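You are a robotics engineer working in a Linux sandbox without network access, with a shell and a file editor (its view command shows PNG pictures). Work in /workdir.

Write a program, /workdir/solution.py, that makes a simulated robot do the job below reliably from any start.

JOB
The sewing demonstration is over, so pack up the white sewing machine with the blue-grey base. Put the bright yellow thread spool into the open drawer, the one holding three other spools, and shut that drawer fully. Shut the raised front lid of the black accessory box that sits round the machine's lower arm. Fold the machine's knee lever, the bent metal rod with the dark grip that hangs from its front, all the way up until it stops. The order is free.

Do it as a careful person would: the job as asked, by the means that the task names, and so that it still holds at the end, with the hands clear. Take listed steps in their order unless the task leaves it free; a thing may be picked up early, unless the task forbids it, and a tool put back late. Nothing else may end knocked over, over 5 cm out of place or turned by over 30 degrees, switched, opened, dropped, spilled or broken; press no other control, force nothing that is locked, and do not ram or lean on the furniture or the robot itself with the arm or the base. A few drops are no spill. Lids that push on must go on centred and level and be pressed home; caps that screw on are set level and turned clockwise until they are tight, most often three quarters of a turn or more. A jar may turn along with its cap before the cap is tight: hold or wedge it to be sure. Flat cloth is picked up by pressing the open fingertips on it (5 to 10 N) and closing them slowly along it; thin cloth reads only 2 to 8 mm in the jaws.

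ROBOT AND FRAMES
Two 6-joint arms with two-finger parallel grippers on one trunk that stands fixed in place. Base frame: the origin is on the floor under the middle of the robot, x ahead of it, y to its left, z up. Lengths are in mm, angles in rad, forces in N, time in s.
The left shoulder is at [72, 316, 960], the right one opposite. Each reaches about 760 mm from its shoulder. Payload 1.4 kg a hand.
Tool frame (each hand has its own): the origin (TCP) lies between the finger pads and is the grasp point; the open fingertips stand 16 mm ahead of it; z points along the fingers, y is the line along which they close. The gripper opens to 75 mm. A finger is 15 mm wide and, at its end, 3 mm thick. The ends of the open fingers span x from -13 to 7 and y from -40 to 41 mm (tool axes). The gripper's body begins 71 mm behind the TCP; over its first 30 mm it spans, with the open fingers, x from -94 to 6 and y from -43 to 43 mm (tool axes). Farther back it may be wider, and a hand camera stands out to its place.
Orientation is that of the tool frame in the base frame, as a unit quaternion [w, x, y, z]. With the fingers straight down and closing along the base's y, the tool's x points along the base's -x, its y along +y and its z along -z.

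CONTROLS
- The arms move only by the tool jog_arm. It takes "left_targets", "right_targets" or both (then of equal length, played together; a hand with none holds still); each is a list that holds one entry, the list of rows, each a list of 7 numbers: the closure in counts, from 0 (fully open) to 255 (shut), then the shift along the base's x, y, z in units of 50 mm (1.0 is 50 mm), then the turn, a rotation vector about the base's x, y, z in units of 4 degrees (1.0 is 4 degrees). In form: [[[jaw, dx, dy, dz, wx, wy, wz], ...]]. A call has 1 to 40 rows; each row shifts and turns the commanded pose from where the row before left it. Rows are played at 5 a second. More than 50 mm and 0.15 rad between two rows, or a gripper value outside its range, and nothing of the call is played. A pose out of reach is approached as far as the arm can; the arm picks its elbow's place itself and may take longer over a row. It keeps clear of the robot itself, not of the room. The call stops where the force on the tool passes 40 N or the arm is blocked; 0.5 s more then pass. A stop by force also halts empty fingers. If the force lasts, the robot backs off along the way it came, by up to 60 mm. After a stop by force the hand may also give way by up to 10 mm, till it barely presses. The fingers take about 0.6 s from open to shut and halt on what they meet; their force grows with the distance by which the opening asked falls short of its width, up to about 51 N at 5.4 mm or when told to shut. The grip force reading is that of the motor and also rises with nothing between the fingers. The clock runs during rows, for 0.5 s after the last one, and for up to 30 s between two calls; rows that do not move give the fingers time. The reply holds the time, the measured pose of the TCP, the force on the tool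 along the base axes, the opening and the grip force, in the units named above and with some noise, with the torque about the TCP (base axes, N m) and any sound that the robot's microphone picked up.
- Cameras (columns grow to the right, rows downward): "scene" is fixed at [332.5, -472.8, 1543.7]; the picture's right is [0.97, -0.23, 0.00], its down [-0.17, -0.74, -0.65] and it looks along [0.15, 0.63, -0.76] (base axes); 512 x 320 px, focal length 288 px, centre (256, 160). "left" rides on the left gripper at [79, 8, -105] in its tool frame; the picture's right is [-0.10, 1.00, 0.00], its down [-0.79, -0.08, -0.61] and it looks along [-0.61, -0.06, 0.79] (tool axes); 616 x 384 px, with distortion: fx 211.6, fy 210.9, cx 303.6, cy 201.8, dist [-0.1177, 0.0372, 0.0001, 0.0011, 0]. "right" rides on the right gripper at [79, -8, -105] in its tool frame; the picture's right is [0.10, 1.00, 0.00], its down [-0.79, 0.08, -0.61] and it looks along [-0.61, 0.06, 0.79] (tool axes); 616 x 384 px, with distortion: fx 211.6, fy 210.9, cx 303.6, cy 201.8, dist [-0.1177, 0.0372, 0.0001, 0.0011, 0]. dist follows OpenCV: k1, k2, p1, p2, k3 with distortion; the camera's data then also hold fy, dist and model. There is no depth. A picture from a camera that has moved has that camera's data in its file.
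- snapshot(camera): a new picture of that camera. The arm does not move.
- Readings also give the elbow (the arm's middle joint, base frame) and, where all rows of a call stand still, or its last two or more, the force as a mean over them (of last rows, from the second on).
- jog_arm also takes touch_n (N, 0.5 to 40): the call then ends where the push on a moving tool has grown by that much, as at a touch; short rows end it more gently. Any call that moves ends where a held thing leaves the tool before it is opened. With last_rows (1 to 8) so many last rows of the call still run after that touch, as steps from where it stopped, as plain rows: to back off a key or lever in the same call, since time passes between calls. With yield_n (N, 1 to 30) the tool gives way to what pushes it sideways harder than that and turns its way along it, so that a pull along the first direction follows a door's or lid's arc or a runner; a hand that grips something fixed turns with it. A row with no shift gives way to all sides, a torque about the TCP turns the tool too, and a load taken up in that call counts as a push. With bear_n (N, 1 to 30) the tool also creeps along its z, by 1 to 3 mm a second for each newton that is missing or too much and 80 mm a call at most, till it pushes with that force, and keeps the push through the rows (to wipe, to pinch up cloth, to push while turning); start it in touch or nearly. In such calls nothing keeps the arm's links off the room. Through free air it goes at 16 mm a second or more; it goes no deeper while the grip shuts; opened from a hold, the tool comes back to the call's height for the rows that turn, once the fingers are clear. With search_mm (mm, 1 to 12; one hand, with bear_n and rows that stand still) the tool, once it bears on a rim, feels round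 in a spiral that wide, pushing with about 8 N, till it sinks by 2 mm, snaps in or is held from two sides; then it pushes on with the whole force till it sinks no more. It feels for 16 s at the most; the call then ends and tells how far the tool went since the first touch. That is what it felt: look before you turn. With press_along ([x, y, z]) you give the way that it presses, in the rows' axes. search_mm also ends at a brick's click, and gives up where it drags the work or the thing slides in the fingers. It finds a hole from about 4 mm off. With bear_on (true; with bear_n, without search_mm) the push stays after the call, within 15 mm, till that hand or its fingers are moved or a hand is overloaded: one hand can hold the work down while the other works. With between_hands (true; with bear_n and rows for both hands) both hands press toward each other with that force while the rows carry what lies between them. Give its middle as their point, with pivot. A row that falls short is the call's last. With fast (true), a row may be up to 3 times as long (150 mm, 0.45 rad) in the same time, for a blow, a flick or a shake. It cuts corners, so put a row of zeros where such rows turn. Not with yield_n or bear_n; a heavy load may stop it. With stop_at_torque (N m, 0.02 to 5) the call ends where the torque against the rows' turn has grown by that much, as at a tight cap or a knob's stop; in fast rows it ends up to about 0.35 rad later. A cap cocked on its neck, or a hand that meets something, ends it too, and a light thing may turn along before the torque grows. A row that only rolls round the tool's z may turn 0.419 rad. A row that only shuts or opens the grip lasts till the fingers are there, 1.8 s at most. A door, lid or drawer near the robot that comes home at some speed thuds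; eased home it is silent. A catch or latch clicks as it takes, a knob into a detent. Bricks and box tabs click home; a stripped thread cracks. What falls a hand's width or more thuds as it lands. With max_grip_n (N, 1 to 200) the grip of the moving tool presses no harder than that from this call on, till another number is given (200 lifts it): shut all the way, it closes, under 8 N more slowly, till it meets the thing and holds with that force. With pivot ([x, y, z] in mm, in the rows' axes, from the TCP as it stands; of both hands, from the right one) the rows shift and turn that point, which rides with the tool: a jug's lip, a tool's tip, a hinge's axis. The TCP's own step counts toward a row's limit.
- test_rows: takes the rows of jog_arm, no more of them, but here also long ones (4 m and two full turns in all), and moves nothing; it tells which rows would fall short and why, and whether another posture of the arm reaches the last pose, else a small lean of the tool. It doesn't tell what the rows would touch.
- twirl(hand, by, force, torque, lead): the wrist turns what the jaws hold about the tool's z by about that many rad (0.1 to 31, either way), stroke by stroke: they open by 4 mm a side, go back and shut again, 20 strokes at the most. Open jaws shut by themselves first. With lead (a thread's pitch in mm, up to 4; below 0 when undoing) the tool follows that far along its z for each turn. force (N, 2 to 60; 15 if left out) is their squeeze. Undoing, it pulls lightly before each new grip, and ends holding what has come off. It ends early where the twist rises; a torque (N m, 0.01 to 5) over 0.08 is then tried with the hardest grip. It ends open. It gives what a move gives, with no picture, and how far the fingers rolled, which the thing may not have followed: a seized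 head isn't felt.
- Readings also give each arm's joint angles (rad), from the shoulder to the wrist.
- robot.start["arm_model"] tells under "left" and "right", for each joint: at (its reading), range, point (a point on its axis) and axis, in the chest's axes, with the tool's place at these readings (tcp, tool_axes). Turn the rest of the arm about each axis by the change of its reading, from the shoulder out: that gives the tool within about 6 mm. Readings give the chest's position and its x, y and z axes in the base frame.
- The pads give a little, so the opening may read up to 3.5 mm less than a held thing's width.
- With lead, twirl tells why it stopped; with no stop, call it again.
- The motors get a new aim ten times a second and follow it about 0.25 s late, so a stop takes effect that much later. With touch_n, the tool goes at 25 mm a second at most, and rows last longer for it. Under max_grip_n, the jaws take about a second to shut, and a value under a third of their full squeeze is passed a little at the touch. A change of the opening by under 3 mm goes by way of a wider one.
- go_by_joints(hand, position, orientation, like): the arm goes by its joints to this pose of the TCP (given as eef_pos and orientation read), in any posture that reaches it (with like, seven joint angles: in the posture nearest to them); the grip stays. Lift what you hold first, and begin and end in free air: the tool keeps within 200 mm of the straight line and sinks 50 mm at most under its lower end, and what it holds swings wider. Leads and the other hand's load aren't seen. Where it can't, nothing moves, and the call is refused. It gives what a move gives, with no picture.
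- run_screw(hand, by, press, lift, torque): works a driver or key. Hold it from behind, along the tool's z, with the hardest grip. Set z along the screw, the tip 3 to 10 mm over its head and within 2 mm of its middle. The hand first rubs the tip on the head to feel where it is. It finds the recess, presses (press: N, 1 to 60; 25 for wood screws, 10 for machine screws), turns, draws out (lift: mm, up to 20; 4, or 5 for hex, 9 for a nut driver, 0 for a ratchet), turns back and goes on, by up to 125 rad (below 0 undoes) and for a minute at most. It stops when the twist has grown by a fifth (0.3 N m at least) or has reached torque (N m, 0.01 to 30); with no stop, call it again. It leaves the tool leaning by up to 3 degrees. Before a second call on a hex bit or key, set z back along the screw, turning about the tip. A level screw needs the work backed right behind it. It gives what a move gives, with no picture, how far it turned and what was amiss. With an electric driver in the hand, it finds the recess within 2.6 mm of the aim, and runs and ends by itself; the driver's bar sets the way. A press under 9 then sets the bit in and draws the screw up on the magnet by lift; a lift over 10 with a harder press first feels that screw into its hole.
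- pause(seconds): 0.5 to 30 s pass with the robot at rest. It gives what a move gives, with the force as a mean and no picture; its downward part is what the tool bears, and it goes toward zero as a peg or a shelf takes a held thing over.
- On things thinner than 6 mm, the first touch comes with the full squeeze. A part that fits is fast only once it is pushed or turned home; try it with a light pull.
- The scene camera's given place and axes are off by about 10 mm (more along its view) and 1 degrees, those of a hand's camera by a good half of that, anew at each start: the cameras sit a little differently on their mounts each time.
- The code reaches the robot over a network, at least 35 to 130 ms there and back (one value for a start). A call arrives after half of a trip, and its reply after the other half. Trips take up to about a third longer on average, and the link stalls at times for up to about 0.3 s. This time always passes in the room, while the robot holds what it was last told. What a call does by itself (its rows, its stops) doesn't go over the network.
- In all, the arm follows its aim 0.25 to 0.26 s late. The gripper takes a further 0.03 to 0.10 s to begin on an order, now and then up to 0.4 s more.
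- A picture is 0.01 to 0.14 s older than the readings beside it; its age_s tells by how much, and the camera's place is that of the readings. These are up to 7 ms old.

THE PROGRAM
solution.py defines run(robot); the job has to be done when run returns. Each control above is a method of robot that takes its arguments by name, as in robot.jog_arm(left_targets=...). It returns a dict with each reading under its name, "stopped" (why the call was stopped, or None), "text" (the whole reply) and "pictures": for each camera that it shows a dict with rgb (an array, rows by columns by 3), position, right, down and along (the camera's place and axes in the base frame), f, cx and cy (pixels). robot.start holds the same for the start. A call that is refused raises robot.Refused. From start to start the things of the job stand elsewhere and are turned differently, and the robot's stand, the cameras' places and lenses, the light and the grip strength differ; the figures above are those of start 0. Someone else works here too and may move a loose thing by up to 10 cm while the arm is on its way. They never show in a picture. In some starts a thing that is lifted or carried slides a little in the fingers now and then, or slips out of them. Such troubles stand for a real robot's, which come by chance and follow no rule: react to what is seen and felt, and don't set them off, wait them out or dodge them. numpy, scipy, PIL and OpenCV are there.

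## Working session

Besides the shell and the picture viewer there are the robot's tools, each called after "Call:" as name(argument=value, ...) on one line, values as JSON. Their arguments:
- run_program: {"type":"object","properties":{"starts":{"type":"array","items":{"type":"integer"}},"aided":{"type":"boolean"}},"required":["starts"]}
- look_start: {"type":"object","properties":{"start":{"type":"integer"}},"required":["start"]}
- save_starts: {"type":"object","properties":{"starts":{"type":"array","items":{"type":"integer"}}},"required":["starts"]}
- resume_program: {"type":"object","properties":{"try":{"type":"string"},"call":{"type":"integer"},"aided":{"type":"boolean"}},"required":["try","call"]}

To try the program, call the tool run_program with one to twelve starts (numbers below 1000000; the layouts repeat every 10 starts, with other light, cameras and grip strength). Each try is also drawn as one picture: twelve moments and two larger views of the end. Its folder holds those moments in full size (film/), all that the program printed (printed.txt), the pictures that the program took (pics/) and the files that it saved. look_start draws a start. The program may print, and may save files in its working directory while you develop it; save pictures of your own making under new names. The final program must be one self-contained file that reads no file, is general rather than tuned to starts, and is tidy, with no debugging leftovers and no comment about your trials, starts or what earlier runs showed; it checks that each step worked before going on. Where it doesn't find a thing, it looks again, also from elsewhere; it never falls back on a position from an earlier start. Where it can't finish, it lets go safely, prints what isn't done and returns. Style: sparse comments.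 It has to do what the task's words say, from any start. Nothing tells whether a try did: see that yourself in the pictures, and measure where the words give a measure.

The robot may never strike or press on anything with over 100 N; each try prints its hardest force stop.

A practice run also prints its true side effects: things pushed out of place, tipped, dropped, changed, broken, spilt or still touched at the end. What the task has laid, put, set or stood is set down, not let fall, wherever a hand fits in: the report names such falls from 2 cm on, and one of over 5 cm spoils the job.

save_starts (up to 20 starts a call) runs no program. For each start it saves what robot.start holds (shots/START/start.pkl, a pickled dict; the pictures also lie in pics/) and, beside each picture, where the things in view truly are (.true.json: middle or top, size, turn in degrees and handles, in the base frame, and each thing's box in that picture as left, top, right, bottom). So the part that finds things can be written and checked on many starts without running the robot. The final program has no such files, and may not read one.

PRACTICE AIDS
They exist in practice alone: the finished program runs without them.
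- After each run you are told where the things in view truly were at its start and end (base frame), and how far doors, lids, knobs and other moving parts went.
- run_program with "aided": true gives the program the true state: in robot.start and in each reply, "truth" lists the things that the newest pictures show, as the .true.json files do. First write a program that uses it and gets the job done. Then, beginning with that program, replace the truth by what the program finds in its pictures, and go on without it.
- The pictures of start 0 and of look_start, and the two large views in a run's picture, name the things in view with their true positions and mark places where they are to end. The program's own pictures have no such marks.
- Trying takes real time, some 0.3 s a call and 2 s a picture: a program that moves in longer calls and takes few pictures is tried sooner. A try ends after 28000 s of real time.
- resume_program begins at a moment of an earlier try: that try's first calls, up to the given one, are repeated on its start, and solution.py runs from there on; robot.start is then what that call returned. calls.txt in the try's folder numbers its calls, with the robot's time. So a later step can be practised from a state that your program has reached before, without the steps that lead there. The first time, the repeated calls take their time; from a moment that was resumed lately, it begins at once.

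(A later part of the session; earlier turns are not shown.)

```bash
cd /workdir; sed -n 420,830p solution.py
```

```text
            "black": (fill((62, 80, -62, 104, 835, 865), 20), 0.05)}


def bench_guesses(picture, camera, rng):
    """The likeliest bench frames, by where its colours lie in the picture."""
    model, materials = colour_model(), picture.materials()

    def frames(guesses):
        return pose(about(Z, guesses[:, 2]), guesses * [1, 1, 0])

    def agreement(guesses, blur):
        total = 0
        for name, (points, weight) in model.items():
            image = cv2.GaussianBlur(materials[name] * picture.open, (0, 0), blur)
            pixels = picture.project(carry(frames(guesses), points), camera)
            total = total + weight * picture.read(image, pixels).mean(1)
        return total

    found = []
    for yaw in np.radians(np.arange(-90, 91, 10)):
        crowd = grid(np.arange(250, 1000, 30), np.arange(-660, 661, 30), [yaw]).T
        for blur in (6, 3, 1.5):
            score = agreement(crowd, blur)
            best = crowd[np.argsort(-score)[:8]]
            crowd = rng.choice(best, 300) + rng.normal(size=(300, 3)) * [2.5, 2.5, 0.009] * blur
        found.append((score.max(), *best[0]))
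    return frames(np.array(sorted(found, reverse=True))[:3, 1:])


class Calibration:
    """Kalman filter over the bench's place and the errors of joints and camera mounts."""

    SPREADS = {"bench": [1e-4, 1e-4, 0.05, 25, 25, 2], "scene": [0.012] * 3 + [7, 7, 15],
               "joints": np.radians([0.9, 0.7, 0.7, 2.4, 2.4, 1.8]),
               "foot": [0.002] * 3 + [1.2] * 3, "mount": [0.007] * 3 + [3.5, 3.5, 8]}
    BLOCKS = ["bench", "scene"] + [f"{hand} {part}" for hand in HANDS
                                   for part in ("joints", "foot", "mount")]
    PLAY, WANDER = np.radians(0.1), 0.006   # change of a joint's error: per look, per rad moved

    def __init__(self, bench, feet, mounts):
        self.guess, self.feet, self.mounts = bench, feet, mounts
        self.state, self.postures = np.zeros(6 * len(self.BLOCKS)), {}
        self.cov = np.diag(np.concatenate([self.SPREADS[b.split()[-1]] for b in self.BLOCKS]) ** 2)

    def span(self, block):
        return 6 * self.BLOCKS.index(block) + np.arange(6)

    def part(self, block, change=0):
        return (self.state + change)[self.span(block)]

    def base(self, change=0):
        """The robot's base frame in the bench frame."""
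        return np.linalg.inv(nudge(self.guess, self.part("bench", change)))

    def foot(self, hand, change=0):
        return self.base(change) @ nudge(self.feet[hand], self.part(hand + " foot", change))

    def mount(self, hand, change=0):
        return nudge(self.mounts[hand], self.part(hand + " mount", change))

    def true_joints(self, hand, read, change=0):
        return read + sag(read) + self.part(hand + " joints", change)

    def camera(self, picture, change=0):
        name = picture.name
        if name == "scene":
            return self.base(change) @ nudge(self.mounts[name], self.part(name, change))
        tool = forward(self.true_joints(name, picture.joints, change))[0]
        return self.foot(name, change) @ tool @ self.mount(name, change)

    def absorb(self, camera_of, picture, marks, contrast, rng):
        """Fit the marks' edges and take the result in if they match; returns the share found."""
        before = camera_of(0)
        jacobian = slopes(lambda change: between(before, camera_of(change)), [1e-4] * len(self.state))
        prior = jacobian @ self.cov @ jacobian.T
        root = np.linalg.cholesky(prior)
        best, left_over, share = fit_edges(
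            lambda z: picture.project(marks[:, 0], nudge(before, root @ z)),
            picture.normals(marks, before), contrast, rng)
        if share >= GOOD_SHARE:
            gain = self.cov @ jacobian.T @ np.linalg.inv(prior)
            for _ in range(3):
                self.state = self.state + gain @ between(camera_of(0), nudge(before, root @ best))
            self.cov = self.cov - gain @ (prior - root @ left_over @ root.T) @ gain.T
        return share

    def fit_fingers(self, pictures, rng):
        hand = pictures[0].name
        marks = []
        for corners in FINGER_OUTLINE:
            points = along(corners, 3) * [1, 1 if hand == "right" else -1, 1]
            middle = (points[1:] + points[:-1]) / 2
            marks.append(np.stack([middle, points[1:], middle + [0.3, 0.5, 0.7]], 1))
        return self.absorb(lambda change: self.mount(hand, change), pictures[0], np.vstack(marks),
                           lambda *a: np.mean([abs(p.contrast(*a)) for p in pictures], 0), rng)

    def fit_bench(self, picture, room, rng):
        """Sets the picture's pose; returns the share of the bench's edges that it shows."""
        name = picture.name
        loose = self.span(name + " joints" if name in HANDS else name)
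        if name in HANDS:
            travel = picture.joints - self.postures.get(name, picture.joints)
            self.cov[loose, loose] += self.PLAY ** 2 + (self.WANDER * travel) ** 2
            self.postures[name] = picture.joints
            for part in finger_points(picture.opening) + [body_points()]:
                picture.cover(part, self.mount(name))
        picture.pose = self.camera(picture)
        marks = room.marks(picture.pose[:3, 3])
        marks = marks[picture.shows(marks[:, 0], room.opaque())]
        if len(marks) < 40:
            return 0
        fit = partial(self.absorb, partial(self.camera, picture), picture, marks, picture.contrast, rng)
        share = fit()
        if share < GOOD_SHARE and name in HANDS:
            known = self.state, self.cov.copy()
            self.cov[loose, loose] += (self.SPREADS["joints"] / 2) ** 2
            wider = fit()
            if wider > GOOD_SHARE + 0.15:
                share = wider
            else:
                self.state, self.cov = known
        picture.pose = self.camera(picture)
        return share


def yellow_patches(picture):
    """Outlines of the bright yellow patches, and of pairs that a highlight may have split."""
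    red, green, blue = picture.colours(0.7)
    purity = cv2.resize(np.where((red > 0.95 * green) & (red < 1.5 * green) & (green > 35),
                                 blue / green, 0.6), None, fx=3, fy=3)
    outlines, _ = cv2.findContours(np.uint8(purity < 0.3), cv2.RETR_EXTERNAL, cv2.CHAIN_APPROX_NONE)
    patches = []
    for outline in sorted(outlines, key=cv2.contourArea, reverse=True)[:12]:
        inside = cv2.drawContours(np.zeros(purity.shape, np.uint8), [outline], 0, 1, -1) > 0
        if inside.sum() > 200 and np.percentile(purity[inside], 30) < 0.19:
            patches.append((outline[:, 0] - 1) / 3)
    return patches + [np.vstack([a, b]) for a, b in combinations(patches, 2)
                      if np.linalg.norm(a[::5, None] - b[::5], axis=2).min() < 0.3 * np.ptp(a, axis=0).max()]


def spool_marks(eye):
    """Marks on the spool's visible edges, with the eye and the marks in the spool's frame."""
    ways = about(Z, np.radians(np.arange(0, 360, 12)))[:, :, 0]
    marks = []
    for radius, height in SPOOL_PROFILE:
        rim = radius * ways + height * Z
        seen = (((eye - rim) * ways).sum(1) > 0) | (eye[2] / height > 1)
        marks.append(np.stack([rim, rim + np.cross(Z, ways), 1.1 * rim], 1)[seen])
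    for side, (height, radius) in product((-1, 1), np.linspace((-20, 16.8), (20, 14.6), 14)):
        way = about(Z, side * np.arccos(min(radius / np.hypot(*eye[:2]), 1))) @ unit(eye * [1, 1, 0])
        marks.append(radius * way + height * Z + np.array([[0 * Z, Z, way]]))
    return np.vstack(marks)


class SpoolFit:
    """Fits the spool to a yellow patch; pose_of maps four parameters (unit prior) to its pose."""

    WAYS = about(Z, np.radians(np.arange(0, 360, 15)))[:, :2, 0].T

    def __init__(self, picture, patch, pose_of, boxes, doubt=0):
        self.picture, self.patch, self.pose_of, self.boxes = picture, patch, pose_of, boxes + [MAT_FRINGE]
        self.size = np.ptp(patch @ self.WAYS, axis=0).mean()
        self.rough, self.cost = np.zeros(4), np.inf
        for _ in range(2):
            points = carry(pose_of(self.rough), THREAD)
            red, green, _ = picture.read(picture.rgb, picture.project(points)).T
            telling = (green > 45) | (green > 1.2 * red + 2)
            self.thread = THREAD[picture.shows(points, self.boxes) & telling]
            if len(self.thread) < len(THREAD) / 5:
                self.cost = np.inf
                break
            best = least_squares(lambda z: np.r_[self.misfit(z), z], self.rough, max_nfev=15)
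            self.rough, self.cost = best.x, best.cost + doubt

    def misfit(self, z):
        """By how much the patch falls short of the visible thread or goes beyond the whole spool."""
        spools, picture = self.pose_of(z), self.picture
        extent, points = (self.patch @ self.WAYS).max(0) + 0.7, carry(spools, self.thread)
        sights = unit(picture.pose[:3, 3] - points) @ spools[..., :3, :3]
        facing = (unit(self.thread * [1, 1, 0]) * sights).sum(-1, keepdims=True) > 0.1
        facing |= self.thread[:, 2:] * sights[..., 2:] > 16     # an end seen head-on
        whole = (picture.project(carry(spools, SPOOL)) @ self.WAYS).max(-2)
        thread = np.where(facing, points, points.mean(-2, keepdims=True))
        thread = (picture.project(thread) @ self.WAYS).max(-2)
        miss = np.clip(extent, thread, whole) - extent + 0.15 * np.clip((whole + thread) / 2 - extent, -4, 4)
        miss /= 0.6 + 0.01 * self.size
        return np.where(miss > 0, np.arcsinh(miss), miss)

    def sharpened(self, rng):
        """The spool's pose, refined on its edges."""
        picture, pose_of, rough = self.picture, self.pose_of, self.rough
        marks = spool_marks(np.linalg.solve(pose_of(rough), picture.pose[:, 3])[:3])
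        shown = picture.shows(carry(pose_of(rough), marks[:, 0]), self.boxes)
        normals = picture.normals(carry(pose_of(rough), marks))
        gradients = np.gradient(cv2.GaussianBlur(picture.rgb / 20, (0, 0), 0.7), axis=(1, 0))
        motion = slopes(lambda z: picture.project(carry(pose_of(rough + z), SPOOL)).ravel(), [0.01] * 4)
        stiffness = motion.T @ motion / len(motion) / (0.5 + 0.04 * self.size) ** 2
        shape = np.linalg.cholesky(np.linalg.inv(np.eye(4) / 4 + stiffness))

        def score(steps):
            z = rough + steps @ shape.T
            pixels = picture.project(carry(pose_of(z), marks[:, 0]))
            across = sum(picture.read(gradients[k], pixels) * normals[:, k, None] for k in range(2))
            strength = np.log(np.linalg.norm(across, axis=-1) + 0.3) @ shown
            return strength - 0.5 * (z ** 2).sum(1) - 0.1 * (self.misfit(z) ** 2).sum(1)

        return pose_of(rough + shape @ search(score, [-1] * 4, [1] * 4, rng, 120)[0])


def resting_spool(picture, room, rng):
    """The pose of the spool, standing or lying on something, if the picture shows it."""
    def near(spool, spreads):
        return lambda z: pose(about(Z, z[..., 3]) @ spool[:3, :3], spool[:3, 3] + z[..., :3] * spreads)

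    postures = [(np.eye(3), 0), (about(X, np.pi), 15)]
    postures += [(attitude(yaw, 86.5), 15) for yaw in range(0, 360, 60)]
    solid, patches, fits = room.opaque(), yellow_patches(picture), []
    height = 1.3 if picture.share >= GOOD_SHARE else 2.5
    if room.spool is not None:
        fits = [SpoolFit(picture, patch, near(room.spool, [3, 3, height]), solid, -5) for patch in patches]
    for patch, (x0, x1, y0, y1, _, top) in product(patches, room.surfaces()):
        places = grid(np.arange(x0, x1, 8), np.arange(y0, y1, 8), [top + 21]).T
        size = np.ptp(patch, axis=0).mean()
        expected = 45 * picture.focal[0] / np.linalg.norm(places - picture.pose[:3, 3], axis=1)
        mismatch = np.linalg.norm(picture.project(places) - patch.mean(0), axis=1) / size
        mismatch += 0.5 * abs(np.log(size / expected))
        for axes, doubt in postures if mismatch.min() < 0.6 else []:
            guess = pose(axes, [*places[mismatch.argmin(), :2], top - (SPOOL @ axes[2]).min()])
            fit = SpoolFit(picture, patch, near(guess, [60, 60, height]), solid, doubt)
            foot = np.array([*fit.pose_of(fit.rough)[:2, 3], top + 2])
            if box_distance(foot, [(x0, x1, y0, y1, 0, top)]) < 5 and box_distance(foot, solid) > -2:
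                fits.append(fit)
    best = min(fits, key=lambda fit: fit.cost, default=None)
    return best.sharpened(rng) if best and best.cost < 40 else None


def held_spool(picture, room, tool, load, rng):
    """The spool's pose in the tool frame, if the picture shows it clearly between the fingers."""
    def pose_of(z):
        return tool @ pose(about(Y, 0.12 * z[..., 3]), z[..., :3] * [4, 1, 4]) @ load

    fits = [SpoolFit(picture, patch, pose_of, room.opaque()) for patch in yellow_patches(picture)]
    best = min(fits, key=lambda fit: fit.cost, default=None)
    return np.linalg.solve(tool, best.sharpened(rng)) if best and best.cost < 25 else None


def drawer_shift(picture):
    """The shift at which the drawer's edges show best, or None where they hardly show."""
    shifts, scores = np.arange(DRAWER_OUT - 5.0, DRAWER_SHUT + 6), []
    for shift in shifts:
        marks = edge_marks(DRAWER_EDGES[:4], picture.pose[:3, 3], shift)
        shown = picture.shows(marks[:, 0], FURNITURE)
        contrast = picture.contrast(picture.project(marks[:, 0]), picture.normals(marks))
        scores.append(contrast @ shown / (shown.sum() + 20))
    return shifts[np.argmax(scores)] if max(scores) > 0.2 else None


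def lid_looks_raised(picture):
    """Whether the black lid hides the white arm behind it; None where that place isn't in view."""
    points = grid([MACHINE[1][0]], np.arange(-45, 60, 5), [879, 882, 885]).T
    points = points[picture.shows(points, FURNITURE + [ACCESSORY_BOX])]
    if len(points) < 10:
        return None
    return bool(np.median(picture.read(picture.rgb, picture.project(points)).max(-1)) < 60)


def lever_angle(picture, room):
    """The angle at which both edges of the rod show best, or None where none stands out."""
    angles, rod, scores = np.arange(-4, LEVER_FOLDED + 4, 0.25), along(LEVER_BENDS, 5)[12:], []
    radii = np.where(rod[:, 2:] < LEVER_BENDS[-2, 2], GRIP_RADIUS, ROD_RADIUS)
    for angle in angles:
        points = lever_points(angle, rod)
        ahead = np.gradient(points, axis=0)
        across = radii * unit(np.cross(ahead, picture.pose[:3, 3] - points))
        normals = picture.normals(np.stack([points, points + ahead, points + across], 1))
        edges = [abs(picture.contrast(picture.project(points + side * across), normals)) for side in (-1, 1)]
        scores.append(np.mean(np.sqrt(edges[0] * edges[1]) * picture.shows(points, room.opaque())))
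    best, scores = angles[np.argmax(scores)], np.array(scores)
    clear = scores.max() > 1.5 * scores[abs(angles - best) > 6].max()
    return best if clear or abs(best - room.lever) < 2 else None

# ---------------------------------------------------------------- room, arms and planning

# Camera place, the point that it looks at and its roll, for the left hand.
CALIBRATION_VIEWS = [((-300, 170, 1060), (-20, 0, 770), 0), ((-200, 30, 1100), (-20, -60, 770), 35),
                     ((-330, 40, 960), (-20, 40, 740), -25), ((-170, 90, 1020), (-30, 30, 740), 0)]


class Room:
    """What is known of the parts that move."""

    def __init__(self):
        self.drawer = 0.0       # pushed in by so much; None while that is unsure
        self.lid = LID_RAISED
        self.lever = 0.0
        self.spool = None

    def marks(self, eye):
        marks = edge_marks(FIXED_EDGES, eye)
        if self.drawer is None:
            return marks
        return np.vstack([marks, edge_marks(DRAWER_EDGES, eye, self.drawer)])

    def drawer_boxes(self):
        if self.drawer is None:
            return [(-168 + DRAWER_OUT, 4, -169, 169, 622, DRAWER_RIM)]
        return slid(DRAWER_FRONT + DRAWER_TRAY + DRAWER_CONTENTS, self.drawer)

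    def lid_boxes(self):
        return [(46, 70, *LID_SPAN, 856, 896)] if self.lid > 45 else []

    def opaque(self):
        return FURNITURE + MACHINE + [ACCESSORY_BOX] + self.lid_boxes() + self.drawer_boxes()

    def surfaces(self):
        """What the spool may rest on."""
        return [MAT, (-19, 250, -450, 400, 775, TABLE_TOP), (-300, -19, -500, -305, 776, TABLE_TOP),
                slid(DRAWER_TRAY, self.drawer or 0)[-1]]

    def boxes(self, spool=True):
        boxes = self.opaque() + CLUTTER
        if spool and self.spool is not None:
            points = carry(self.spool, SPOOL)
            boxes.append(np.stack([points.min(0), points.max(0)], 1).ravel())
        return boxes


def rod_distance(points, angle):
    """Distance to the knee lever; the angle may differ from one set of points to the next."""
    local = (points - LEVER_PIVOT) @ about(Y, np.radians(angle))
    nearest = np.full(local.shape[:-1], 99.0)
    close = abs(local[..., 1]) < 110
    local = local[close]
    gaps = []
    for start, end in zip(LEVER_BENDS, LEVER_BENDS[1:]):
        share = np.clip((local - start) @ (end - start) / ((end - start) ** 2).sum(), 0, 1)
        gaps.append(np.linalg.norm(local - start - share[:, None] * (end - start), axis=-1))
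    nearest[close] = np.minimum(np.min(gaps, 0) - ROD_RADIUS, gaps[-1] - GRIP_RADIUS)
    return nearest


def given_pose(data):
    axes = np.transpose([data["right"], data["down"], data["along"]])
    return pose(Rotation.from_matrix(axes).as_matrix(), data["position"])


class Arm:
    """Drives one arm along joint paths, leading its joints by what their friction holds back."""

    REAL_JOINTS = [0, 1, 3, 4, 5, 6]
    FRICTION = np.radians([0.27, 0.47, 0.5, 0.55, 0.42, 0.35])

    def __init__(self, robot, hand):
        self.robot, self.hand = robot, hand
        model = robot.start["arm_model"][hand]
        mirror = np.sign(model["axis"][0][2])
        self.signs = np.array([mirror, 1, 1, 1, mirror, mirror])
        self.foot = pose(place=np.add(model["point"][0], robot.start["chest position"]))
        self.limits = np.sort([self.convert(end) for end in np.transpose(model["range"])], 0)
        self.limits += [[0.03, 0.03, 0.32, 0.03, 0.03, 0.03], [-0.03] * 6]
        self.take(robot.start)
        self.command = self.read_pose()
        self.mount = np.linalg.inv(self.command) @ given_pose(robot.start["pictures"][hand])
        self.aim = self.joints.copy()
        self.slack = np.zeros(6)    # how far the aim leans on each joint's friction
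        self.jaws = FULL_OPENING
        self.load = None        # the held spool's pose in the tool frame
        self.adrift = True      # the commanded pose is only roughly known

    def convert(self, readings):
        middle = np.array([0, 0, 0, 0, np.pi / 2, 0])
        return (np.asarray(readings)[self.REAL_JOINTS] - middle) * self.signs + middle

    def take(self, reply):
        self.reply = reply
        self.joints = self.convert(reply[self.hand + "_joint angles"])
        self.opening = reply[self.hand + "_gripper_width"]
        self.force = np.array(reply.get(self.hand + "_mean force", reply[self.hand + "_wrist_force"]))

    def read_pose(self):
        axes = Rotation.from_quat(np.roll(self.reply[self.hand + "_orientation"], -1)).as_matrix()
        return pose(axes, self.reply[self.hand + "_eef_pos"])

    def play(self, aims, stride, rest=1, **options):
        """Command the joint aims in turn, at most stride mm a row. False if it was stopped."""
        aims = np.vstack([self.aim, np.clip(aims, *self.limits)])
        fine = np.vstack([np.linspace(a, b, 12) for a, b in zip(aims, aims[1:])])
        tools = forward(fine)[0]
        spin = Rotation.from_matrix(tools[1:, :3, :3] @ tools[:-1, :3, :3].swapaxes(1, 2)).magnitude()
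        shift = np.linalg.norm(np.diff(tools[:, :3, 3], axis=0), axis=1)
        bend = abs(np.diff(fine, axis=0)).max(1)
        way = np.r_[0, np.cumsum(np.max([shift, 280 * spin, 240 * bend], 0) + 1e-6)]
        stops = np.linspace(0, way[-1], int(way[-1] / stride) + 2)[1:]
        if stride > 12 and len(stops) > 1:
            stops = np.r_[stops[:-1], way[-1] - stops[0] * np.array([0.45, 0.15, 0])]
        steps = np.transpose([np.interp(stops, way, column) for column in fine.T])
        steps = np.vstack([steps] + [steps[-1]] * rest)
        closure = float(np.clip(255 * (1 - self.jaws / FULL_OPENING), 0, 255))
        for part in np.split(steps, range(40, len(steps), 40)):
            targets = np.vstack([[self.command], self.foot @ forward(part)[0]])
            spin = Rotation.from_matrix(targets[1:, :3, :3] @ targets[:-1, :3, :3].swapaxes(1, 2))
            rows = np.c_[np.diff(targets[:, :3, 3], axis=0) / 50, spin.as_rotvec(degrees=True) / 4]
            rows = [[closure, *row] for row in rows.round(6).tolist()]
            self.take(self.robot.jog_arm(**{self.hand + "_targets": [rows]}, **options))
            for change in np.diff(np.vstack([self.aim, part]), axis=0):
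                self.slack = np.clip(self.slack + change, -self.FRICTION, self.FRICTION)
            self.command, self.aim = targets[-1], part[-1]
            if self.reply["stopped"] or "out of reach" in self.reply["text"]:
                short = np.linalg.norm(between(self.command, self.read_pose()) * POSE_WEIGHTS)
                self.command, self.aim, self.adrift = self.read_pose(), self.joints.copy(), True
                if self.reply["stopped"] or short > 12:
```

```bash
cd /workdir; sed -n 830,1200p solution.py
```

```text
                if self.reply["stopped"] or short > 12:
                    return False
        return True

    def anchor(self):
        """Make the commanded pose known again by commanding it outright."""
        orientation = np.roll(Rotation.from_matrix(self.command[:3, :3]).as_quat(), 1)
        try:
            self.take(self.robot.go_by_joints(
                hand=self.hand, position=self.command[:3, 3].tolist(), orientation=orientation.tolist(),
                like=list(self.reply[self.hand + "_joint angles"])))
            self.adrift = bool(self.reply["stopped"])
        except self.robot.Refused:
            pass

    def follow(self, path, stride):
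        """Follow joint readings; each joint is led in the way that it moves."""
        moves = np.diff(np.vstack([self.joints, path]), axis=0)
        lead = self.FRICTION * np.clip(moves / np.radians(0.15), -1, 1)
        return self.play(np.hstack([path - 0.8 * moves + lead, path + lead]).reshape(-1, 6), stride)

    def settle(self, goal, tolerance=1.5):
        """Close in on the goal, leaving out joint errors that hardly move the tool."""
        def miss(change):
            return between(forward(goal)[0], forward(goal + change)[0]) * POSE_WEIGHTS

        motion = slopes(miss, [1e-4] * 6)
        telling = np.linalg.solve(motion.T @ motion + 12 ** 2 * np.eye(6), motion.T @ motion)
        gain, way = np.ones(6), np.zeros(6)
        for _ in range(5):
            if np.linalg.norm(miss(self.joints - goal)) < tolerance:
                break
            error = telling @ (goal - self.joints)
            gain[way * error < 0] *= 0.55
            way = np.sign(error) * (abs(error) > np.radians(0.08))
            step = abs(error) + np.maximum(0.5 * self.FRICTION - way * self.slack, 0)
            self.play([self.aim + gain * way * step], 3)

    def come_to_rest(self):
        for _ in range(4):
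            before = self.joints
            self.take(self.robot.pause(seconds=0.6))
            if abs(self.joints - before).max() < 0.003:
                break

    def grip(self, opening, **options):
        self.jaws = opening
        self.play([self.aim], 8, rest=5, **options)


class Rig:
    """Both arms and the cameras, worked in the bench frame."""

    def __init__(self, robot):
        self.robot = robot
        self.rng = np.random.default_rng(0)
        self.arms = {hand: Arm(robot, hand) for hand in HANDS}
        self.room = Room()
        self.calibration = None
        self.calibrated = set()
        self.engaged = "right"

    def joints(self, hand):
        return self.calibration.true_joints(hand, self.arms[hand].joints)

    def tool(self, hand, q=None):
        return self.calibration.foot(hand) @ forward(self.joints(hand) if q is None else q)[0]

    def solve(self, hand, tools):
        """Joints for tool poses, and by how many mm each pose is beyond the arm."""
        q, spare = inverse(np.linalg.inv(self.calibration.foot(hand)) @ tools)
        low, high = self.arms[hand].limits + self.calibration.part(hand + " joints")
        beyond = np.maximum(np.maximum(low - q, q - high) + 0.02, 0).sum(-1)
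        return q, np.maximum(2 - spare, 0) + 150 * beyond

    def strain(self, hand, tools):
        """A charge for poses that are beyond the arm or stretch it nearly straight."""
        q, beyond = self.solve(hand, tools)
        return 3 * beyond + 8 * np.maximum(0.6 - q[..., 2], 0)

    def heading(self, hand, place):
        way = np.asarray(place) - self.calibration.foot(hand)[:3, 3]
        return np.degrees(np.arctan2(way[..., 1], way[..., 0]))

    def balls(self, hand, q):
        """Centres and radii of balls that cover the arm, the gripper's motor and the camera."""
        foot = self.calibration.foot(hand)
        tool, joints = forward(q)
        shoulder, elbow, wrist, knuckle = np.moveaxis(joints, -2, 0)
        ahead = np.cross(about(Z, q[..., 0]) @ Y, unit(wrist - knuckle))
        arm = [knuckle, knuckle + 50 * ahead, wrist, (shoulder + elbow) / 2]
        arm += [wrist + share * (elbow - wrist) for share in (0.25, 0.5, 0.75, 1)]
        camera = self.arms[hand].mount[:3, 3] + [6, 0, -8]
        on_tool = np.vstack([(-44, 0, -115), (-44, 0, -140), np.linspace(camera, (-10, 0, -120), 8)])
        centres = np.concatenate([np.stack(arm, -2), carry(tool, on_tool)], -2)
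        return carry(foot, centres), np.array([40, 45, 45, 55, 55, 55, 55, 60, 45, 35, 19] + [7] * 7)

    def shape(self, hand, q, opening, load=None):
        parts = finger_points(opening) + [body_points()]
        if load is not None:
            parts.append(carry(load, SPOOL))
        skin = carry(self.tool(hand, q), np.vstack(parts))
        centres, radii = self.balls(hand, q)
        return np.concatenate([skin, centres], -2), np.r_[np.zeros(skin.shape[-2]), radii]

    def clearance(self, hand, q, opening, boxes, load=None, lever=None):
        points, radii = self.shape(hand, q, opening, load)
        lever = self.room.lever if lever is None else lever
        gap = np.minimum(box_distance(points, boxes), rod_distance(points, lever))
        centres, sizes = points[..., radii > 0, :], radii[radii > 0]
        centres = np.concatenate([centres, carry(self.tool(hand, q), PALM)], -2)
        sizes = np.r_[sizes, PALM_RADII]
        other = HANDS[hand == "left"]
        others, other_sizes = self.balls(other, self.joints(other))
        others, other_sizes = np.vstack([others, carry(self.tool(other), PALM)]), np.r_[other_sizes, PALM_RADII]
        apart = np.linalg.norm(centres[..., None, :] - others, axis=-1) - other_sizes - 15
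        own = box_distance(carry(np.linalg.inv(self.calibration.base()), centres), TRUNK)
        return np.minimum((gap - radii).min(-1), (np.minimum(apart.min(-1), own) - sizes).min(-1))

    def merit(self, hand, tools, opening, boxes, enough, **options):
        """Clearance of tool poses, up to what is enough, less the strain."""
        q, beyond = self.solve(hand, tools)
        value = np.zeros(beyond.shape)
        near = beyond < 25
        if near.any():
            value[near] = np.minimum(self.clearance(hand, q[near], opening, boxes, **options), enough)
        return value - self.strain(hand, tools)

    def drive(self, hand, path, stride, settle=False):
        arm = self.arms[hand]
        path = np.array([2 * q - self.calibration.true_joints(hand, q) for q in path])
        if not arm.follow(path, stride):
            raise Failed(f"the {hand} arm was stopped on its way")
        if settle:
            arm.settle(path[-1])

    def line(self, hand, goal, stride=10, settle=True):
        start = self.tool(hand)
        step = between(start, goal)
        shares = np.linspace(0, 1, int(np.linalg.norm(step * [200, 200, 200, 1, 1, 1]) / 15) + 2)[1:]
        self.drive(hand, self.solve(hand, nudge(start, shares[:, None] * step))[0], stride, settle)

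    def travel(self, hand, goal, stride=32, cost=None, settle=False):
        """Go to a tool pose through free air, by two points on the way where that is needed."""
        arm = self.arms[hand]
        if arm.adrift:
            arm.anchor()
        start, end = self.joints(hand), self.solve(hand, goal)[0]
        boxes, opening = self.room.boxes(), max(arm.opening, arm.jaws)

        def routes(detours, count):
            knots = np.linspace(start, end, 4) + np.pad(detours.reshape(-1, 2, 6), ((0, 0), (1, 1), (0, 0)))
            blend = np.maximum(1 - abs(np.linspace(0, 3, 3 * count + 1)[:, None] - np.arange(4)), 0)
            return blend @ knots

        def gaps(q):
            return self.clearance(hand, q, opening, boxes, arm.load)

        def score(detours):
            q = routes(detours, 6)
            beyond = np.maximum(np.maximum(arm.limits[0] - q, q - arm.limits[1]) + 0.05, 0).sum((1, 2))
            value = -(np.maximum(30 - gaps(q), 0) ** 3).mean(1) / 100 - 300 * beyond
            value -= 10 * np.linalg.norm(np.diff(q, axis=1), axis=2).sum(1)
            return value - (cost(self.tool(hand, q)).mean(1) if cost else 0)

        detour = np.zeros(12)
        direct = gaps(routes(detour, 20))[0]
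        ends = min(direct[0], direct[-1])
        if cost or direct.min() < min(25, ends - 1):
            for width in (0.25, 0.5, 0.9):
                detour, _ = search(score, [-width] * 12, [width] * 12, self.rng, 50, 9)
                if gaps(routes(detour, 20)).min() > min(8, ends - 3):
                    break
            else:
                raise Failed(f"no free way for the {hand} arm")
        self.drive(hand, routes(detour, 1)[0, 1:], stride, settle)

    def park(self, hand):
        outward = np.sign(self.arms[hand].foot[1, 3])
        q = np.array([[outward * swing, -0.35, 1.75, 1.3, np.pi / 2, 0] for swing in (0.5, 0.3, 0.1, 0.8)])
        gap = self.clearance(hand, q, FULL_OPENING, self.room.boxes())
        goal = q[np.minimum(gap, 50).argmax()]
        if abs(goal - self.joints(hand)).max() > 0.1:
            self.travel(hand, self.tool(hand, goal))

    def park_both(self):
        for hand in HANDS:
            self.park(hand)

    def snapshot(self, name):
        arm = self.arms.get(name)
        if arm:
            arm.come_to_rest()
        data = self.robot.snapshot(camera=name)["pictures"][name]
        return Picture(name, data, arm.joints, arm.opening) if arm else Picture(name, data)

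    def look(self, name):
        picture = self.snapshot(name)
        picture.share = self.calibration.fit_bench(picture, self.room, self.rng)
        return picture

    def viewpoint(self, hand, eye, target, roll=0):
        """A tool pose that puts the camera near the eye with the target clear of the fingers."""
        def tools(p):
            way = np.asarray(target) - p[:, :3]
            lean = np.degrees(np.arctan2(np.hypot(way[:, 0], way[:, 1]), -way[:, 2])) - p[:, 3]
            axes = attitude(np.degrees(np.arctan2(way[:, 1], way[:, 0])), lean)
            axes = turn(unit(way) * np.radians(roll)) @ axes
            return pose(axes, p[:, :3] - axes @ self.arms[hand].mount[:3, 3])

        def score(p):
            return (self.merit(hand, tools(p), FULL_OPENING, self.room.boxes(), 45)
                    - 0.1 * np.linalg.norm(p[:, :3] - eye, axis=1) - 0.3 * abs(p[:, 3] - 20))

        best, value = search(score, [*np.subtract(eye, 250), 10], [*np.add(eye, 250), 30], self.rng, 100, 8)
        return tools(best[None])[0], value

    def find_bench(self, picture):
        arm = self.arms.get(picture.name)
        mounts = {hand: arm.mount for hand, arm in self.arms.items()}
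        mounts["scene"] = given_pose(self.robot.start["pictures"]["scene"])
        feet = {hand: arm.foot for hand, arm in self.arms.items()}
        camera = arm.foot @ forward(picture.joints)[0] @ arm.mount if arm else mounts["scene"]
        options = [Calibration(guess, feet, mounts) for guess in bench_guesses(picture, camera, self.rng)]
        shares = [option.fit_bench(picture, self.room, self.rng) for option in options]
        if max(shares) >= GOOD_SHARE:
            self.calibration = options[int(np.argmax(shares))]

    def locate(self):
        """Find the bench with any camera, raising the hands for other views if need be."""
        for lift in (0, 0.25, 0.25):
            for arm in self.arms.values() if lift else ():
                arm.follow(arm.joints - [[0, lift, 0, 0, 0, 0]], 20)
            for name in ("scene", *HANDS):
                self.find_bench(self.snapshot(name))
                if self.calibration:
                    return
        raise Failed("the sewing bench is nowhere to be seen")

    def view(self, hand, eye, target, roll=0):
        self.travel(hand, self.viewpoint(hand, eye, target, roll)[0])

    def engage(self, hand):
        """Clear the other arm away; at first use, calibrate this one on views of the bench."""
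        self.park(HANDS[hand == "left"])
        self.engaged = hand
        if hand in self.calibrated:
            return
        self.arms[hand].jaws = FULL_OPENING
        side = np.array([1, 1 if hand == "left" else -1, 1])
        for shift in (0, 40, -40):
            pictures = []
            for eye, target, roll in CALIBRATION_VIEWS:
                self.view(hand, side * eye + shift * Y, side * target, side[1] * roll)
                pictures.append(self.snapshot(hand))
            self.calibration.fit_fingers(pictures, self.rng)
            shares = [self.calibration.fit_bench(picture, self.room, self.rng) for picture in pictures]
            if np.median(shares) >= GOOD_SHARE:
                self.calibrated.add(hand)
                return
        raise Failed(f"the {hand} camera does not find the bench")

    def back_off(self, hand, distance=70):
        """Draw the hand away in a straight line, by the freest of a few ways."""
        arm, tool = self.arms[hand], self.tool(hand)
        ways = unit(np.array([-tool[:3, 2], Z, -X, Z - tool[:3, 2], Z - X]))
        paths = moved(tool, ways, np.linspace(10, distance, 6))
        values = self.merit(hand, paths, arm.opening, self.room.boxes(), 80, load=arm.load)
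        self.line(hand, paths[-1, (values.mean(0) + 4 * values.min(0)).argmax()], 12, settle=False)

    def press(self, hand, path, patience, lead=0):
        """Push on in steps along a straight path until the force rises or the hand stalls.

        Stalled is hardly moving for so many steps, with the command ahead by at least the lead.
        False if neither came about.
        """
        arm = self.arms[hand]
        stride = path[1, :3, 3] - path[0, :3, 3]
        way = unit(stride) @ self.calibration.base()[:3, :3]
        depths, before = [way @ arm.read_pose()[:3, 3]], arm.force
        for step in np.diff(self.solve(hand, path)[0], axis=0):
            if not arm.play([arm.aim + step], 1.1, rest=2):
                return bool(arm.reply["stopped"])
            depths.append(way @ arm.read_pose()[:3, 3])
            slow = len(depths) > patience and np.diff(depths)[-patience:].mean() < np.linalg.norm(stride) / 3
            push, ahead = way @ (before - arm.force), way @ arm.command[:3, 3] - depths[-1]
            if push > 9 or slow and ahead >= lead:
                return True
        return False


# ---------------------------------------------------------------- the spool

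SEARCH_VIEWS = [((-230, 70, 1020), (10, 70, 810)), ((-150, 150, 1020), (30, 160, 830)),
                ((-150, -60, 1020), (20, -100, 830)), ((-280, 0, 930), (-60, 0, 650)),
                ((-170, 120, 920), (-130, -50, 650)), ((-170, -90, 920), (-130, 50, 650))]


def standing(spool):
    return abs(spool[2, 2]) > 0.8


def in_drawer(spool):
    return spool is not None and spool[2, 3] < DRAWER_FLOOR + 80


def holder(rig):
    return next((hand for hand, arm in rig.arms.items() if arm.load is not None), None)


def find_spool(rig):
    def pictures():
        for eye, target in SEARCH_VIEWS:
            rig.view(rig.engaged, eye, target)
            yield rig.look(rig.engaged)
        rig.park_both()
        yield rig.look("scene")

    rig.engage(rig.engaged)
    for picture in pictures():
        rig.room.spool = resting_spool(picture, rig.room, rig.rng)
        if rig.room.spool is not None:
            return
    raise Failed("the yellow spool is nowhere to be seen")


def sight_spool(rig, hand):
    """Update the spool's pose from the hand's camera; returns how far that is from the last one."""
    picture, before = rig.look(hand), rig.room.spool
    eye = picture.pose[:3, 3]
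    end_on = not standing(before) and abs(unit(eye - before[:3, 3]) @ before[:3, 2]) > 0.85
    if end_on or hidden(carry(before, THREAD), eye, [MAT_FRINGE, TABLE]).mean() > 0.5:
        return 0
    seen = rig.room.spool = resting_spool(picture, rig.room, rig.rng)
    if seen is None:
        raise Failed("the spool is not where it was")
    swing = np.linalg.norm(np.cross(seen[:3, 2], before[:3, 2]))
    return np.linalg.norm(seen[:3, 3] - before[:3, 3]) + 20 * swing


def has_slid(rig, hand):
    """Check the hold by picture; if the spool has slid in the fingers, take that into account."""
    arm, picture = rig.arms[hand], rig.look(hand)
    tool = rig.tool(hand)
    seen = held_spool(picture, rig.room, tool, arm.load, rig.rng)
    if arm.opening < 18:
        raise Failed("the spool is not in the fingers")
    if seen is None:
        return False
    before, now = (picture.project(carry(tool @ load, SPOOL)) for load in (arm.load, seen))
    slid = np.linalg.norm(now - before, axis=1).mean() > 5
    if slid:
        arm.load = seen
    return slid


def plan_grasp(rig, hand):
    spool, boxes = rig.room.spool, rig.room.boxes(spool=False)
    heading = rig.heading(hand, spool[:3, 3])
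    heights, enough = ([13, 8], 12) if standing(spool) else ([6, 6], 7)

    def tools(p):
        axes = attitude(p[:, 0], p[:, 1])
        above = np.outer(np.interp(p[:, 1], [45, 75], heights), Z)
        return pose(axes, spool[:3, 3] + above - p[:, 2:] * axes[:, :, 2])

    def score(p):
        value = rig.merit(hand, backed(tools(p), [0, 35, 70]), FULL_OPENING, boxes, enough).min(1)
        value -= np.interp(p[:, 1], [0, 35, 55, 70, 95], [3, 0, 1, 3, 15])
        value -= 0.5 * p[:, 2] + 0.01 * abs(p[:, 0] - heading)
        if not standing(spool):
```

```bash
cd /workdir; sed -n 1200,1600p solution.py
```

```text
        if not standing(spool):
            skew = np.radians(p[:, 0]) - np.arctan2(spool[1, 2], spool[0, 2])
            value -= 12 * abs(np.sin(2 * skew)) + 3 * abs(np.sin(skew))
        return value

    best, value = search(score, [heading - 100, 0, 0], [heading + 100, 95, 6], rig.rng, 100, 10)
    return tools(best[None])[0], value


def plan_setting(rig, hand, load, region, level, rise, bonus=lambda places: 0):
    """Poses that lower the held spool on a free spot of the region, and their worth."""
    boxes = [box for box in rig.room.boxes(spool=False) if box[4] < 1100]
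    others = [(*box[:5], box[5] + 10) for box in boxes if box[5] > level]
    heights = np.linspace(rise, 0, int(rise / 35) + 2)
    held = carry(load, SPOOL)

    def tools(p):
        axes = attitude(*p[:, 2:5].T)
        place = np.c_[p[:, :2] - (axes @ load[:3, 3])[:, :2], level - (axes[:, 2] @ held.T).min(1)]
        return pose(axes[:, None], place[:, None] + heights[:, None] * (Z + p[:, 5:] * X)[:, None])

    def score(p):
        path = tools(p)
        spools = path @ load
        value = np.minimum(rig.merit(hand, path, np.ptp(held[:, 1]) + 9, boxes, 14).min(1),
                           box_distance(carry(spools, SPOOL), others).min((1, 2)))
        value -= 10 * np.maximum(3 - value, 0)
        tilt = np.degrees(np.arccos(np.minimum(abs(spools[:, -1, 2, 2]), 1)))
        return value - np.interp(tilt, [0, 10, 22, 32, 60, 90], [0, 1.5, 6, 22, 22, 11]) + bonus(p[:, :2])

    headings = rig.heading(hand, [*np.mean(region, 0), 0]) + np.array([-70, 0, 70])
    best, value = max((search(score, [*region[0], heading - 45, -10, -25, -0.3],
                              [*region[1], heading + 45, 95, 25, 0.1], rig.rng, 70, 18)
                       for heading in headings), key=lambda option: option[1])
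    return tools(best[None])[0], value - bonus(best[:2])


def plan_stowing(rig, hand, load):
    region = np.array([(25, -110), (75, 110)]) + [sight_drawer(rig), 0]
    return plan_setting(rig, hand, load, region, DRAWER_FLOOR, 195)


def plan_staging(rig, hand, load, stower):
    """Set the spool on the mat nearer to the hand that stows it, for a steeper grasp."""
    foot = rig.calibration.foot(stower)[:2, 3]
    return plan_setting(rig, hand, load, [(21, -90), (30, 230)], MAT_TOP, 20,
                        lambda places: -0.2 * np.linalg.norm(places - foot, axis=-1))


def pick_spool(rig, hand):
    arm, room = rig.arms[hand], rig.room
    rig.engage(hand)
    arm.jaws = FULL_OPENING
    for _ in range(4):
        grasp = plan_grasp(rig, hand)[0]
        if rig.solve(hand, grasp)[1] > 12:
            raise Failed("the spool is out of reach")
        offset = grasp[:3, 3] - room.spool[:3, 3]
        rig.travel(hand, backed(grasp, [70])[0])
        if sight_spool(rig, hand) < 7:
            break
    for distance in (35, 0):
        rig.line(hand, backed(pose(grasp[:3, :3], room.spool[:3, 3] + offset), [distance])[0])
        if sight_spool(rig, hand) > 14:
            raise Failed("the spool has moved")
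    rig.line(hand, pose(grasp[:3, :3], room.spool[:3, 3] + offset))
    arm.grip(0, max_grip_n=30)
    arm.load, room.spool = np.linalg.solve(rig.tool(hand), room.spool), None
    arm.load[1, 3] = 0
    rig.line(hand, moved(rig.tool(hand), Z, 18), 6, settle=False)
    has_slid(rig, hand)


def set_spool_down(rig, hand, planners):
    """Carry the spool low over mat and drawer, lower it till it rests and let go."""
    arm, room = rig.arms[hand], rig.room

    def plan():
        for least, planner in product((1, -21), planners):      # upright if it can be, else at any tilt
            path, value = planner(rig, hand, arm.load)
            if value > least:
                return path
        raise Failed("there is no room to set the spool down")

    def exposure(tools):
        places = (tools @ arm.load)[..., :3, 3]
        safe = [(5, 60, -330, 290, 0, 2000), (-85, 20, -120, 120, 0, 2000)]
        return np.maximum(box_distance(places, safe), 0) + 0.3 * np.maximum(places[..., 2] - 860, 0)

    for _ in range(3):
        path = plan()
        rig.travel(hand, path[0], 20, exposure)
        if not has_slid(rig, hand):
            break
    for tool in [*path[:-1], *moved(path[-1], Z, [12, -1])]:
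        rig.line(hand, tool, 8)
        if arm.opening < 18:
            raise Failed("the spool is not in the fingers")
        if np.linalg.norm(between(rig.tool(hand), tool)) > 16:
            raise Failed("the hand is held up above the spool's place")
    spool = rig.tool(hand) @ arm.load
    room.spool = pose(place=spool[:3, 3]) if standing(spool) else spool
    arm.grip(arm.opening + 14)
    arm.load = None
    rig.line(hand, moved(path[0], Z, 30), 8, settle=False)
    arm.grip(FULL_OPENING)
    rig.back_off(hand, 50)
    rig.view(hand, [room.spool[0, 3] - 200, room.spool[1, 3], 960], room.spool[:3, 3])
    sight_spool(rig, hand)


def stow_spool(rig):
    room = rig.room
    if not holder(rig):
        rig.park_both()
    usual = np.linalg.inv(pose(attitude(0, 50), 13 * Z))
    worth = {hand: plan_stowing(rig, hand, usual)[1] for hand in HANDS}
    stower = max(worth, key=worth.get)
    staging = [partial(plan_staging, stower=stower)]
    for others in (staging, staging, []):
        hand = holder(rig)
        if hand is None:
            if room.spool is None:
                find_spool(rig)
            if in_drawer(room.spool):
                return
            rig.park_both()
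            hand = max(HANDS, key=lambda hand: plan_grasp(rig, hand)[1] + 8 * (worth[hand] > 5)
                       + 3 * (hand in rig.calibrated))
            pick_spool(rig, hand)
        set_spool_down(rig, hand, [plan_stowing] + others)
        if in_drawer(room.spool):
            return
    raise Failed("the spool is not in the drawer")


# ---------------------------------------------------------------- drawer, lid and lever

def fingertips_at(axes, places):
    return pose(axes, places - FINGERTIP * axes[..., 2])


def reach(rig, hand, way):
    """How far the shut fingertips are in a direction."""
    return (carry(rig.tool(hand), FINGER[FINGER[:, 2] > 0]) @ way).max()


def best_hand(rig, score, low, high, count=80, rounds=8):
    """Engage the hand for which the search finds the best parameters; returns both."""
    rig.park_both()
    options = {hand: search(partial(score, hand), low, high, rig.rng, count, rounds) for hand in HANDS}
    hand = max(HANDS, key=lambda hand: options[hand][1] + 3 * (hand in rig.calibrated))
    if options[hand][1] < 0:
        raise Failed("neither hand gets there")
    rig.engage(hand)
    return hand, options[hand][0][None]


def sight_drawer(rig):
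    """The drawer's shift, measured anew if it has been moved."""
    for eye in ((-370, 0, 960), (-330, 70, 1030), (-330, -60, 900)):
        if rig.room.drawer is None:
            rig.view(rig.engaged, eye, (-90, 0, 730))
            rig.room.drawer = drawer_shift(rig.look(rig.engaged))
    if rig.room.drawer is None:
        raise Failed("the drawer's front is not to be seen")
    return rig.room.drawer


def draw_out_drawer(rig):
    """Hook the fingertips behind the drawer's front and pull, so that the hand fits in."""
    shift = sight_drawer(rig)
    if shift < DRAWER_ROOMY + 15:
        return
    back, pull = DRAWER_FRONT[0][1] + shift, DRAWER_ROOMY - shift
    boxes = rig.room.boxes() + [SPOOL_ZONE]

    def tools(p):
        places = np.outer(p[:, 0], Y)[:, None] + [(back + 36, 0, 800), (back + 40, 0, 722)]
        return fingertips_at(attitude(p[:, 1], p[:, 2])[:, None], places)

    def score(hand, p):
        value = rig.merit(hand, tools(p), 0, boxes, 12).min(1)
        value += rig.merit(hand, moved(tools(p)[:, 1], X, pull - 25), 0, FURNITURE, 20) - 20
        return value - 0.02 * abs(p[:, 0]) - 8 * abs(tools(p)[:, 0, 0, 2])

    hand, best = best_hand(rig, score, [-110, -100, 0], [40, 100, 45], 100, 10)
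    above, hooked = tools(best)[0]
    rig.arms[hand].jaws = 0
    rig.travel(hand, above)
    rig.look(hand)
    rig.line(hand, above)
    rig.line(hand, hooked, 8)
    fingers = carry(hooked, np.vstack(finger_points(0)))
    slack = fingers[fingers[:, 2] < DRAWER_RIM + 3, 0].min() - back
    rig.room.drawer = None
    goal, lead = moved(hooked, X, pull - slack - 6), 0
    for _ in range(4):
        rig.line(hand, moved(goal, -X, lead), 5, settle=False)
        lag = rig.tool(hand)[0, 3] - goal[0, 3]
        if lag < 4:
            break
        lead = min(lead + lag, 40)
    for tool in moved(np.stack([hooked, above]), X, pull):
        rig.line(hand, tool, 8, settle=False)
    if sight_drawer(rig) >= DRAWER_ROOMY + 15:
        raise Failed("the drawer has not come far enough")


def shut_drawer(rig):
    face, shut = DRAWER_FACE + sight_drawer(rig), DRAWER_FACE + DRAWER_SHUT
    start = min(face - 45, shut - 120)
    boxes, handle = FURNITURE + MACHINE + CLUTTER, slid(DRAWER_FRONT[1:], DRAWER_SHUT)

    def tools(p, depths):
        """p: y and z on the drawer's face, heading, last lean and how much less the first is."""
        places = np.pad(p[:, None, :2], ((0, 0), (0, 0), (1, 0))) + np.outer(depths, X)
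        leans = p[:, 3:4] - p[:, 4:] * np.interp(depths, [start, shut - 60], [1, 0])
        return fingertips_at(attitude(p[:, 2:3], leans), places)

    def score(hand, p):
        value = rig.merit(hand, tools(p, np.linspace(start, shut, 5)), 0, boxes, 22).min(1)
        value -= rig.solve(hand, tools(p, [shut + 30]))[1][:, 0]
        value += rig.merit(hand, tools(p, [shut])[:, 0], 0, handle, 8)
        return value - 0.02 * abs(p[:, 0]) - 0.1 * abs(p[:, 2]) - 0.008 * p[:, 4] ** 2

    hand, best = best_hand(rig, score, [-120, 655, -40, 70, 0], [120, 685, 40, 95, 35], 100, 12)
    clear, withdrawn, near = tools(best, [start, shut - 120, shut - 8])[0]
    rig.arms[hand].jaws = 0
    rig.travel(hand, clear)
    rig.look(hand)
    rig.room.drawer = None
    if in_drawer(rig.room.spool):
        rig.room.spool = None
    rig.drive(hand, rig.solve(hand, tools(best, np.linspace(start, shut - 20, 20))[0])[0], 7)
    rig.line(hand, near, 2, settle=False)
    stalled = rig.press(hand, moved(near, X, np.arange(60)), 14)
    rig.line(hand, withdrawn, 12, settle=False)
    gap = DRAWER_SHUT - sight_drawer(rig)
    if gap > 4 or not stalled:
        raise Failed(f"the drawer stands about {gap:.0f} mm open")


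def shut_lid(rig):
    angles = [LID_RAISED, LID_RAISED, 80, 60, 40, 20, 0]
    radii, lifts = np.array([22, 22, 23, 24, 25, 25, 24]), [50, 16, 9, 8, 9, 11, 14]
    boxes = FURNITURE + MACHINE[2:] + LID_PEGS + CLUTTER + rig.room.drawer_boxes()

    def tools(p):
        """p: heading, lean, the place along the lid and how much nearer to its hinge to push."""
        arcs = lid_points(angles, radii - p[:, 3:], lifts) + p[:, 2, None, None] * Y
        return fingertips_at(attitude(p[:, 0], p[:, 1])[:, None], arcs)

    def score(hand, p):
        value = rig.merit(hand, tools(p), 0, boxes, 20).min(1)
        value -= rig.solve(hand, moved(tools(p)[:, -1], -Z, 32))[1]
        return value + 10 - 0.05 * abs(p[:, 0]) - 0.1 * abs(p[:, 1] - 55) - 0.7 * p[:, 3]

    hand, best = best_hand(rig, score, [-60, 35, -25, 0], [60, 80, 75, 9], 100, 12)
    path = tools(best)[0]
    rig.arms[hand].jaws = 0
    rig.travel(hand, path[0])
    rig.look(hand)
    rig.line(hand, path[1])
    rig.drive(hand, rig.solve(hand, path[2:])[0], 2)
    stalled = rig.press(hand, moved(path[-1], -Z, np.arange(0, 44, 2)), 5, 23)
    gap = -reach(rig, hand, -Z) - LID_TOP
    for way in (45 * Z - 20 * X, -70 * X):
        rig.line(hand, moved(rig.tool(hand), way, 1), 12, settle=False)
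    if lid_looks_raised(rig.look(hand)) or gap > 7 or not stalled:
        raise Failed("the lid is still up")
    rig.room.lid = 0


def sight_lever(rig, hand):
    """Measure the lever's angle from the side; it stays as believed where no view tells."""
    rig.arms[hand].jaws = 0
    for eye in ((-230, 0, 1030), (-150, 40, 950), (-320, -20, 920)):
        rig.view(hand, eye, (lever_points(rig.room.lever)[4] + (20, -60, TABLE_TOP)) / 2)
        angle = lever_angle(rig.look(hand), rig.room)
        if angle is not None:
            rig.room.lever = float(np.clip(angle, 0, LEVER_FOLDED))
            return


def fold_lever(rig):
    room, opening = rig.room, 56
    rod, boxes = along(LEVER_BENDS[2:], 2)[:-17], room.boxes()
    angles = np.linspace(room.lever, LEVER_FOLDED, 17)

    def tools(p, angles):
        """p: the place on the rod, the swing round it and its change, the pitch and its change."""
        index = np.minimum(p[:, 0] * len(rod), len(rod) - 2).astype(int)
        down = rod[index + 1] - rod[index]
        slope = np.arctan2(-down[:, 0], -down[:, 2])[:, None] + np.radians(angles)
        swing, pitch = (p[:, k, None] + p[:, k + 1, None] * angles / LEVER_FOLDED for k in (1, 3))
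        places = LEVER_PIVOT + (about(Y, np.radians(angles)) @ rod[index][:, None, :, None])[..., 0]
        return pose(about(Y, slope) @ attitude(swing, pitch), places) @ pose(place=4 * Z)

    def onward(held):
        return unit(np.cross(Y, held[..., :3, 3] - LEVER_PIVOT))

    def score(hand, p):
        held = tools(p, angles[::4])
        path = np.concatenate([backed(held[:, 0], [55]), held, backed(held[:, -1], [55])], 1)
        value = np.min([rig.merit(hand, path[:, k], opening, boxes, 14, lever=angle)
                        for k, angle in enumerate(np.pad(angles[::4], 1, "edge"))], 0)
        value -= 2 * rig.strain(hand, pose(place=40 * onward(held[:, -1])) @ held[:, -1])
        return value - 0.08 * abs(p[:, 2]) - 0.02 * abs(p[:, 4]) + 3 * p[:, 0]

    hand, best = best_hand(rig, score, [0, -100, -40, 30, -100], [1, 100, 40, 130, 30], 150, 14)
    arm, path = rig.arms[hand], tools(best, angles)[0]
    sight_lever(rig, hand)
    if abs(room.lever - angles[0]) > 2.5:
        raise Failed("the lever is not where it was")
    arm.jaws = opening
    rig.travel(hand, backed(path[0], [55])[0])
    rig.line(hand, path[0])
    arm.grip(0, max_grip_n=20)
    if arm.opening < 4:
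        raise Failed("the fingers missed the lever")
    for k in range(1, len(path), 4):
        rig.drive(hand, rig.solve(hand, path[k:k + 4])[0], 8)
        room.lever = angles[k + 3]
    breakaway = np.interp(angles[0], [60, LEVER_FOLDED], [14, 24])
    stalled = rig.press(hand, moved(path[-1], onward(path[-1]), np.arange(0, 90, 4)), 3, breakaway)
    arm.grip(opening)
    rig.line(hand, backed(path[-1], [55])[0], settle=False)
    sight_lever(rig, hand)
    if room.lever < LEVER_FOLDED - 1 or not stalled:
        raise Failed("the lever is not at its stop")


# ---------------------------------------------------------------- the job

def get_clear(rig):
    """After a failed step: let go of anything but the spool and draw the hands out of tight places."""
    for hand, arm in rig.arms.items():
        if arm.opening < 18:
            arm.load = None
        if arm.load is None and arm.jaws == 0 and arm.opening > 4:
            arm.grip(arm.opening + 25)
        if rig.clearance(hand, rig.joints(hand), FULL_OPENING, rig.room.boxes()) < 60:
            rig.back_off(hand, 200 if hand_in_drawer(rig, hand) else 70)


def hand_in_drawer(rig, hand):
    inside = (DRAWER_FACE + DRAWER_OUT, 0, -150, 150, 600, 800)
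    return box_distance(rig.tool(hand)[:3, 3], [inside]) < 0


def put_back(rig):
    hand = holder(rig)
    if hand:
        set_spool_down(rig, hand, [partial(plan_staging, stower=hand)])


def attempt(rig, name, step, tries):
    for left in reversed(range(tries)):
        try:
            return step(rig)
        except (Failed, rig.robot.Refused) as error:
            if not left:
                print(f"Not done: {name} ({error}).")
            with suppress(Failed, rig.robot.Refused):
                get_clear(rig)


def run(robot):
    rig = Rig(robot)
    try:
        rig.locate()
        for hand in HANDS:
            rig.back_off(hand)
    except (Failed, robot.Refused) as error:
        print(f"Not done: spool, drawer, lid and knee lever ({error}).")
        return
    attempt(rig, "making room in the drawer", draw_out_drawer, 3)
    attempt(rig, "putting the spool into the drawer", stow_spool, 6)
    attempt(rig, "setting the spool down", put_back, 2)
    if not holder(rig):
        attempt(rig, "shutting the drawer", shut_drawer, 3)
        attempt(rig, "shutting the lid", shut_lid, 3)
        attempt(rig, "folding the knee lever", fold_lever, 4)
    attempt(rig, "drawing the hands clear", Rig.park_both, 2)
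```

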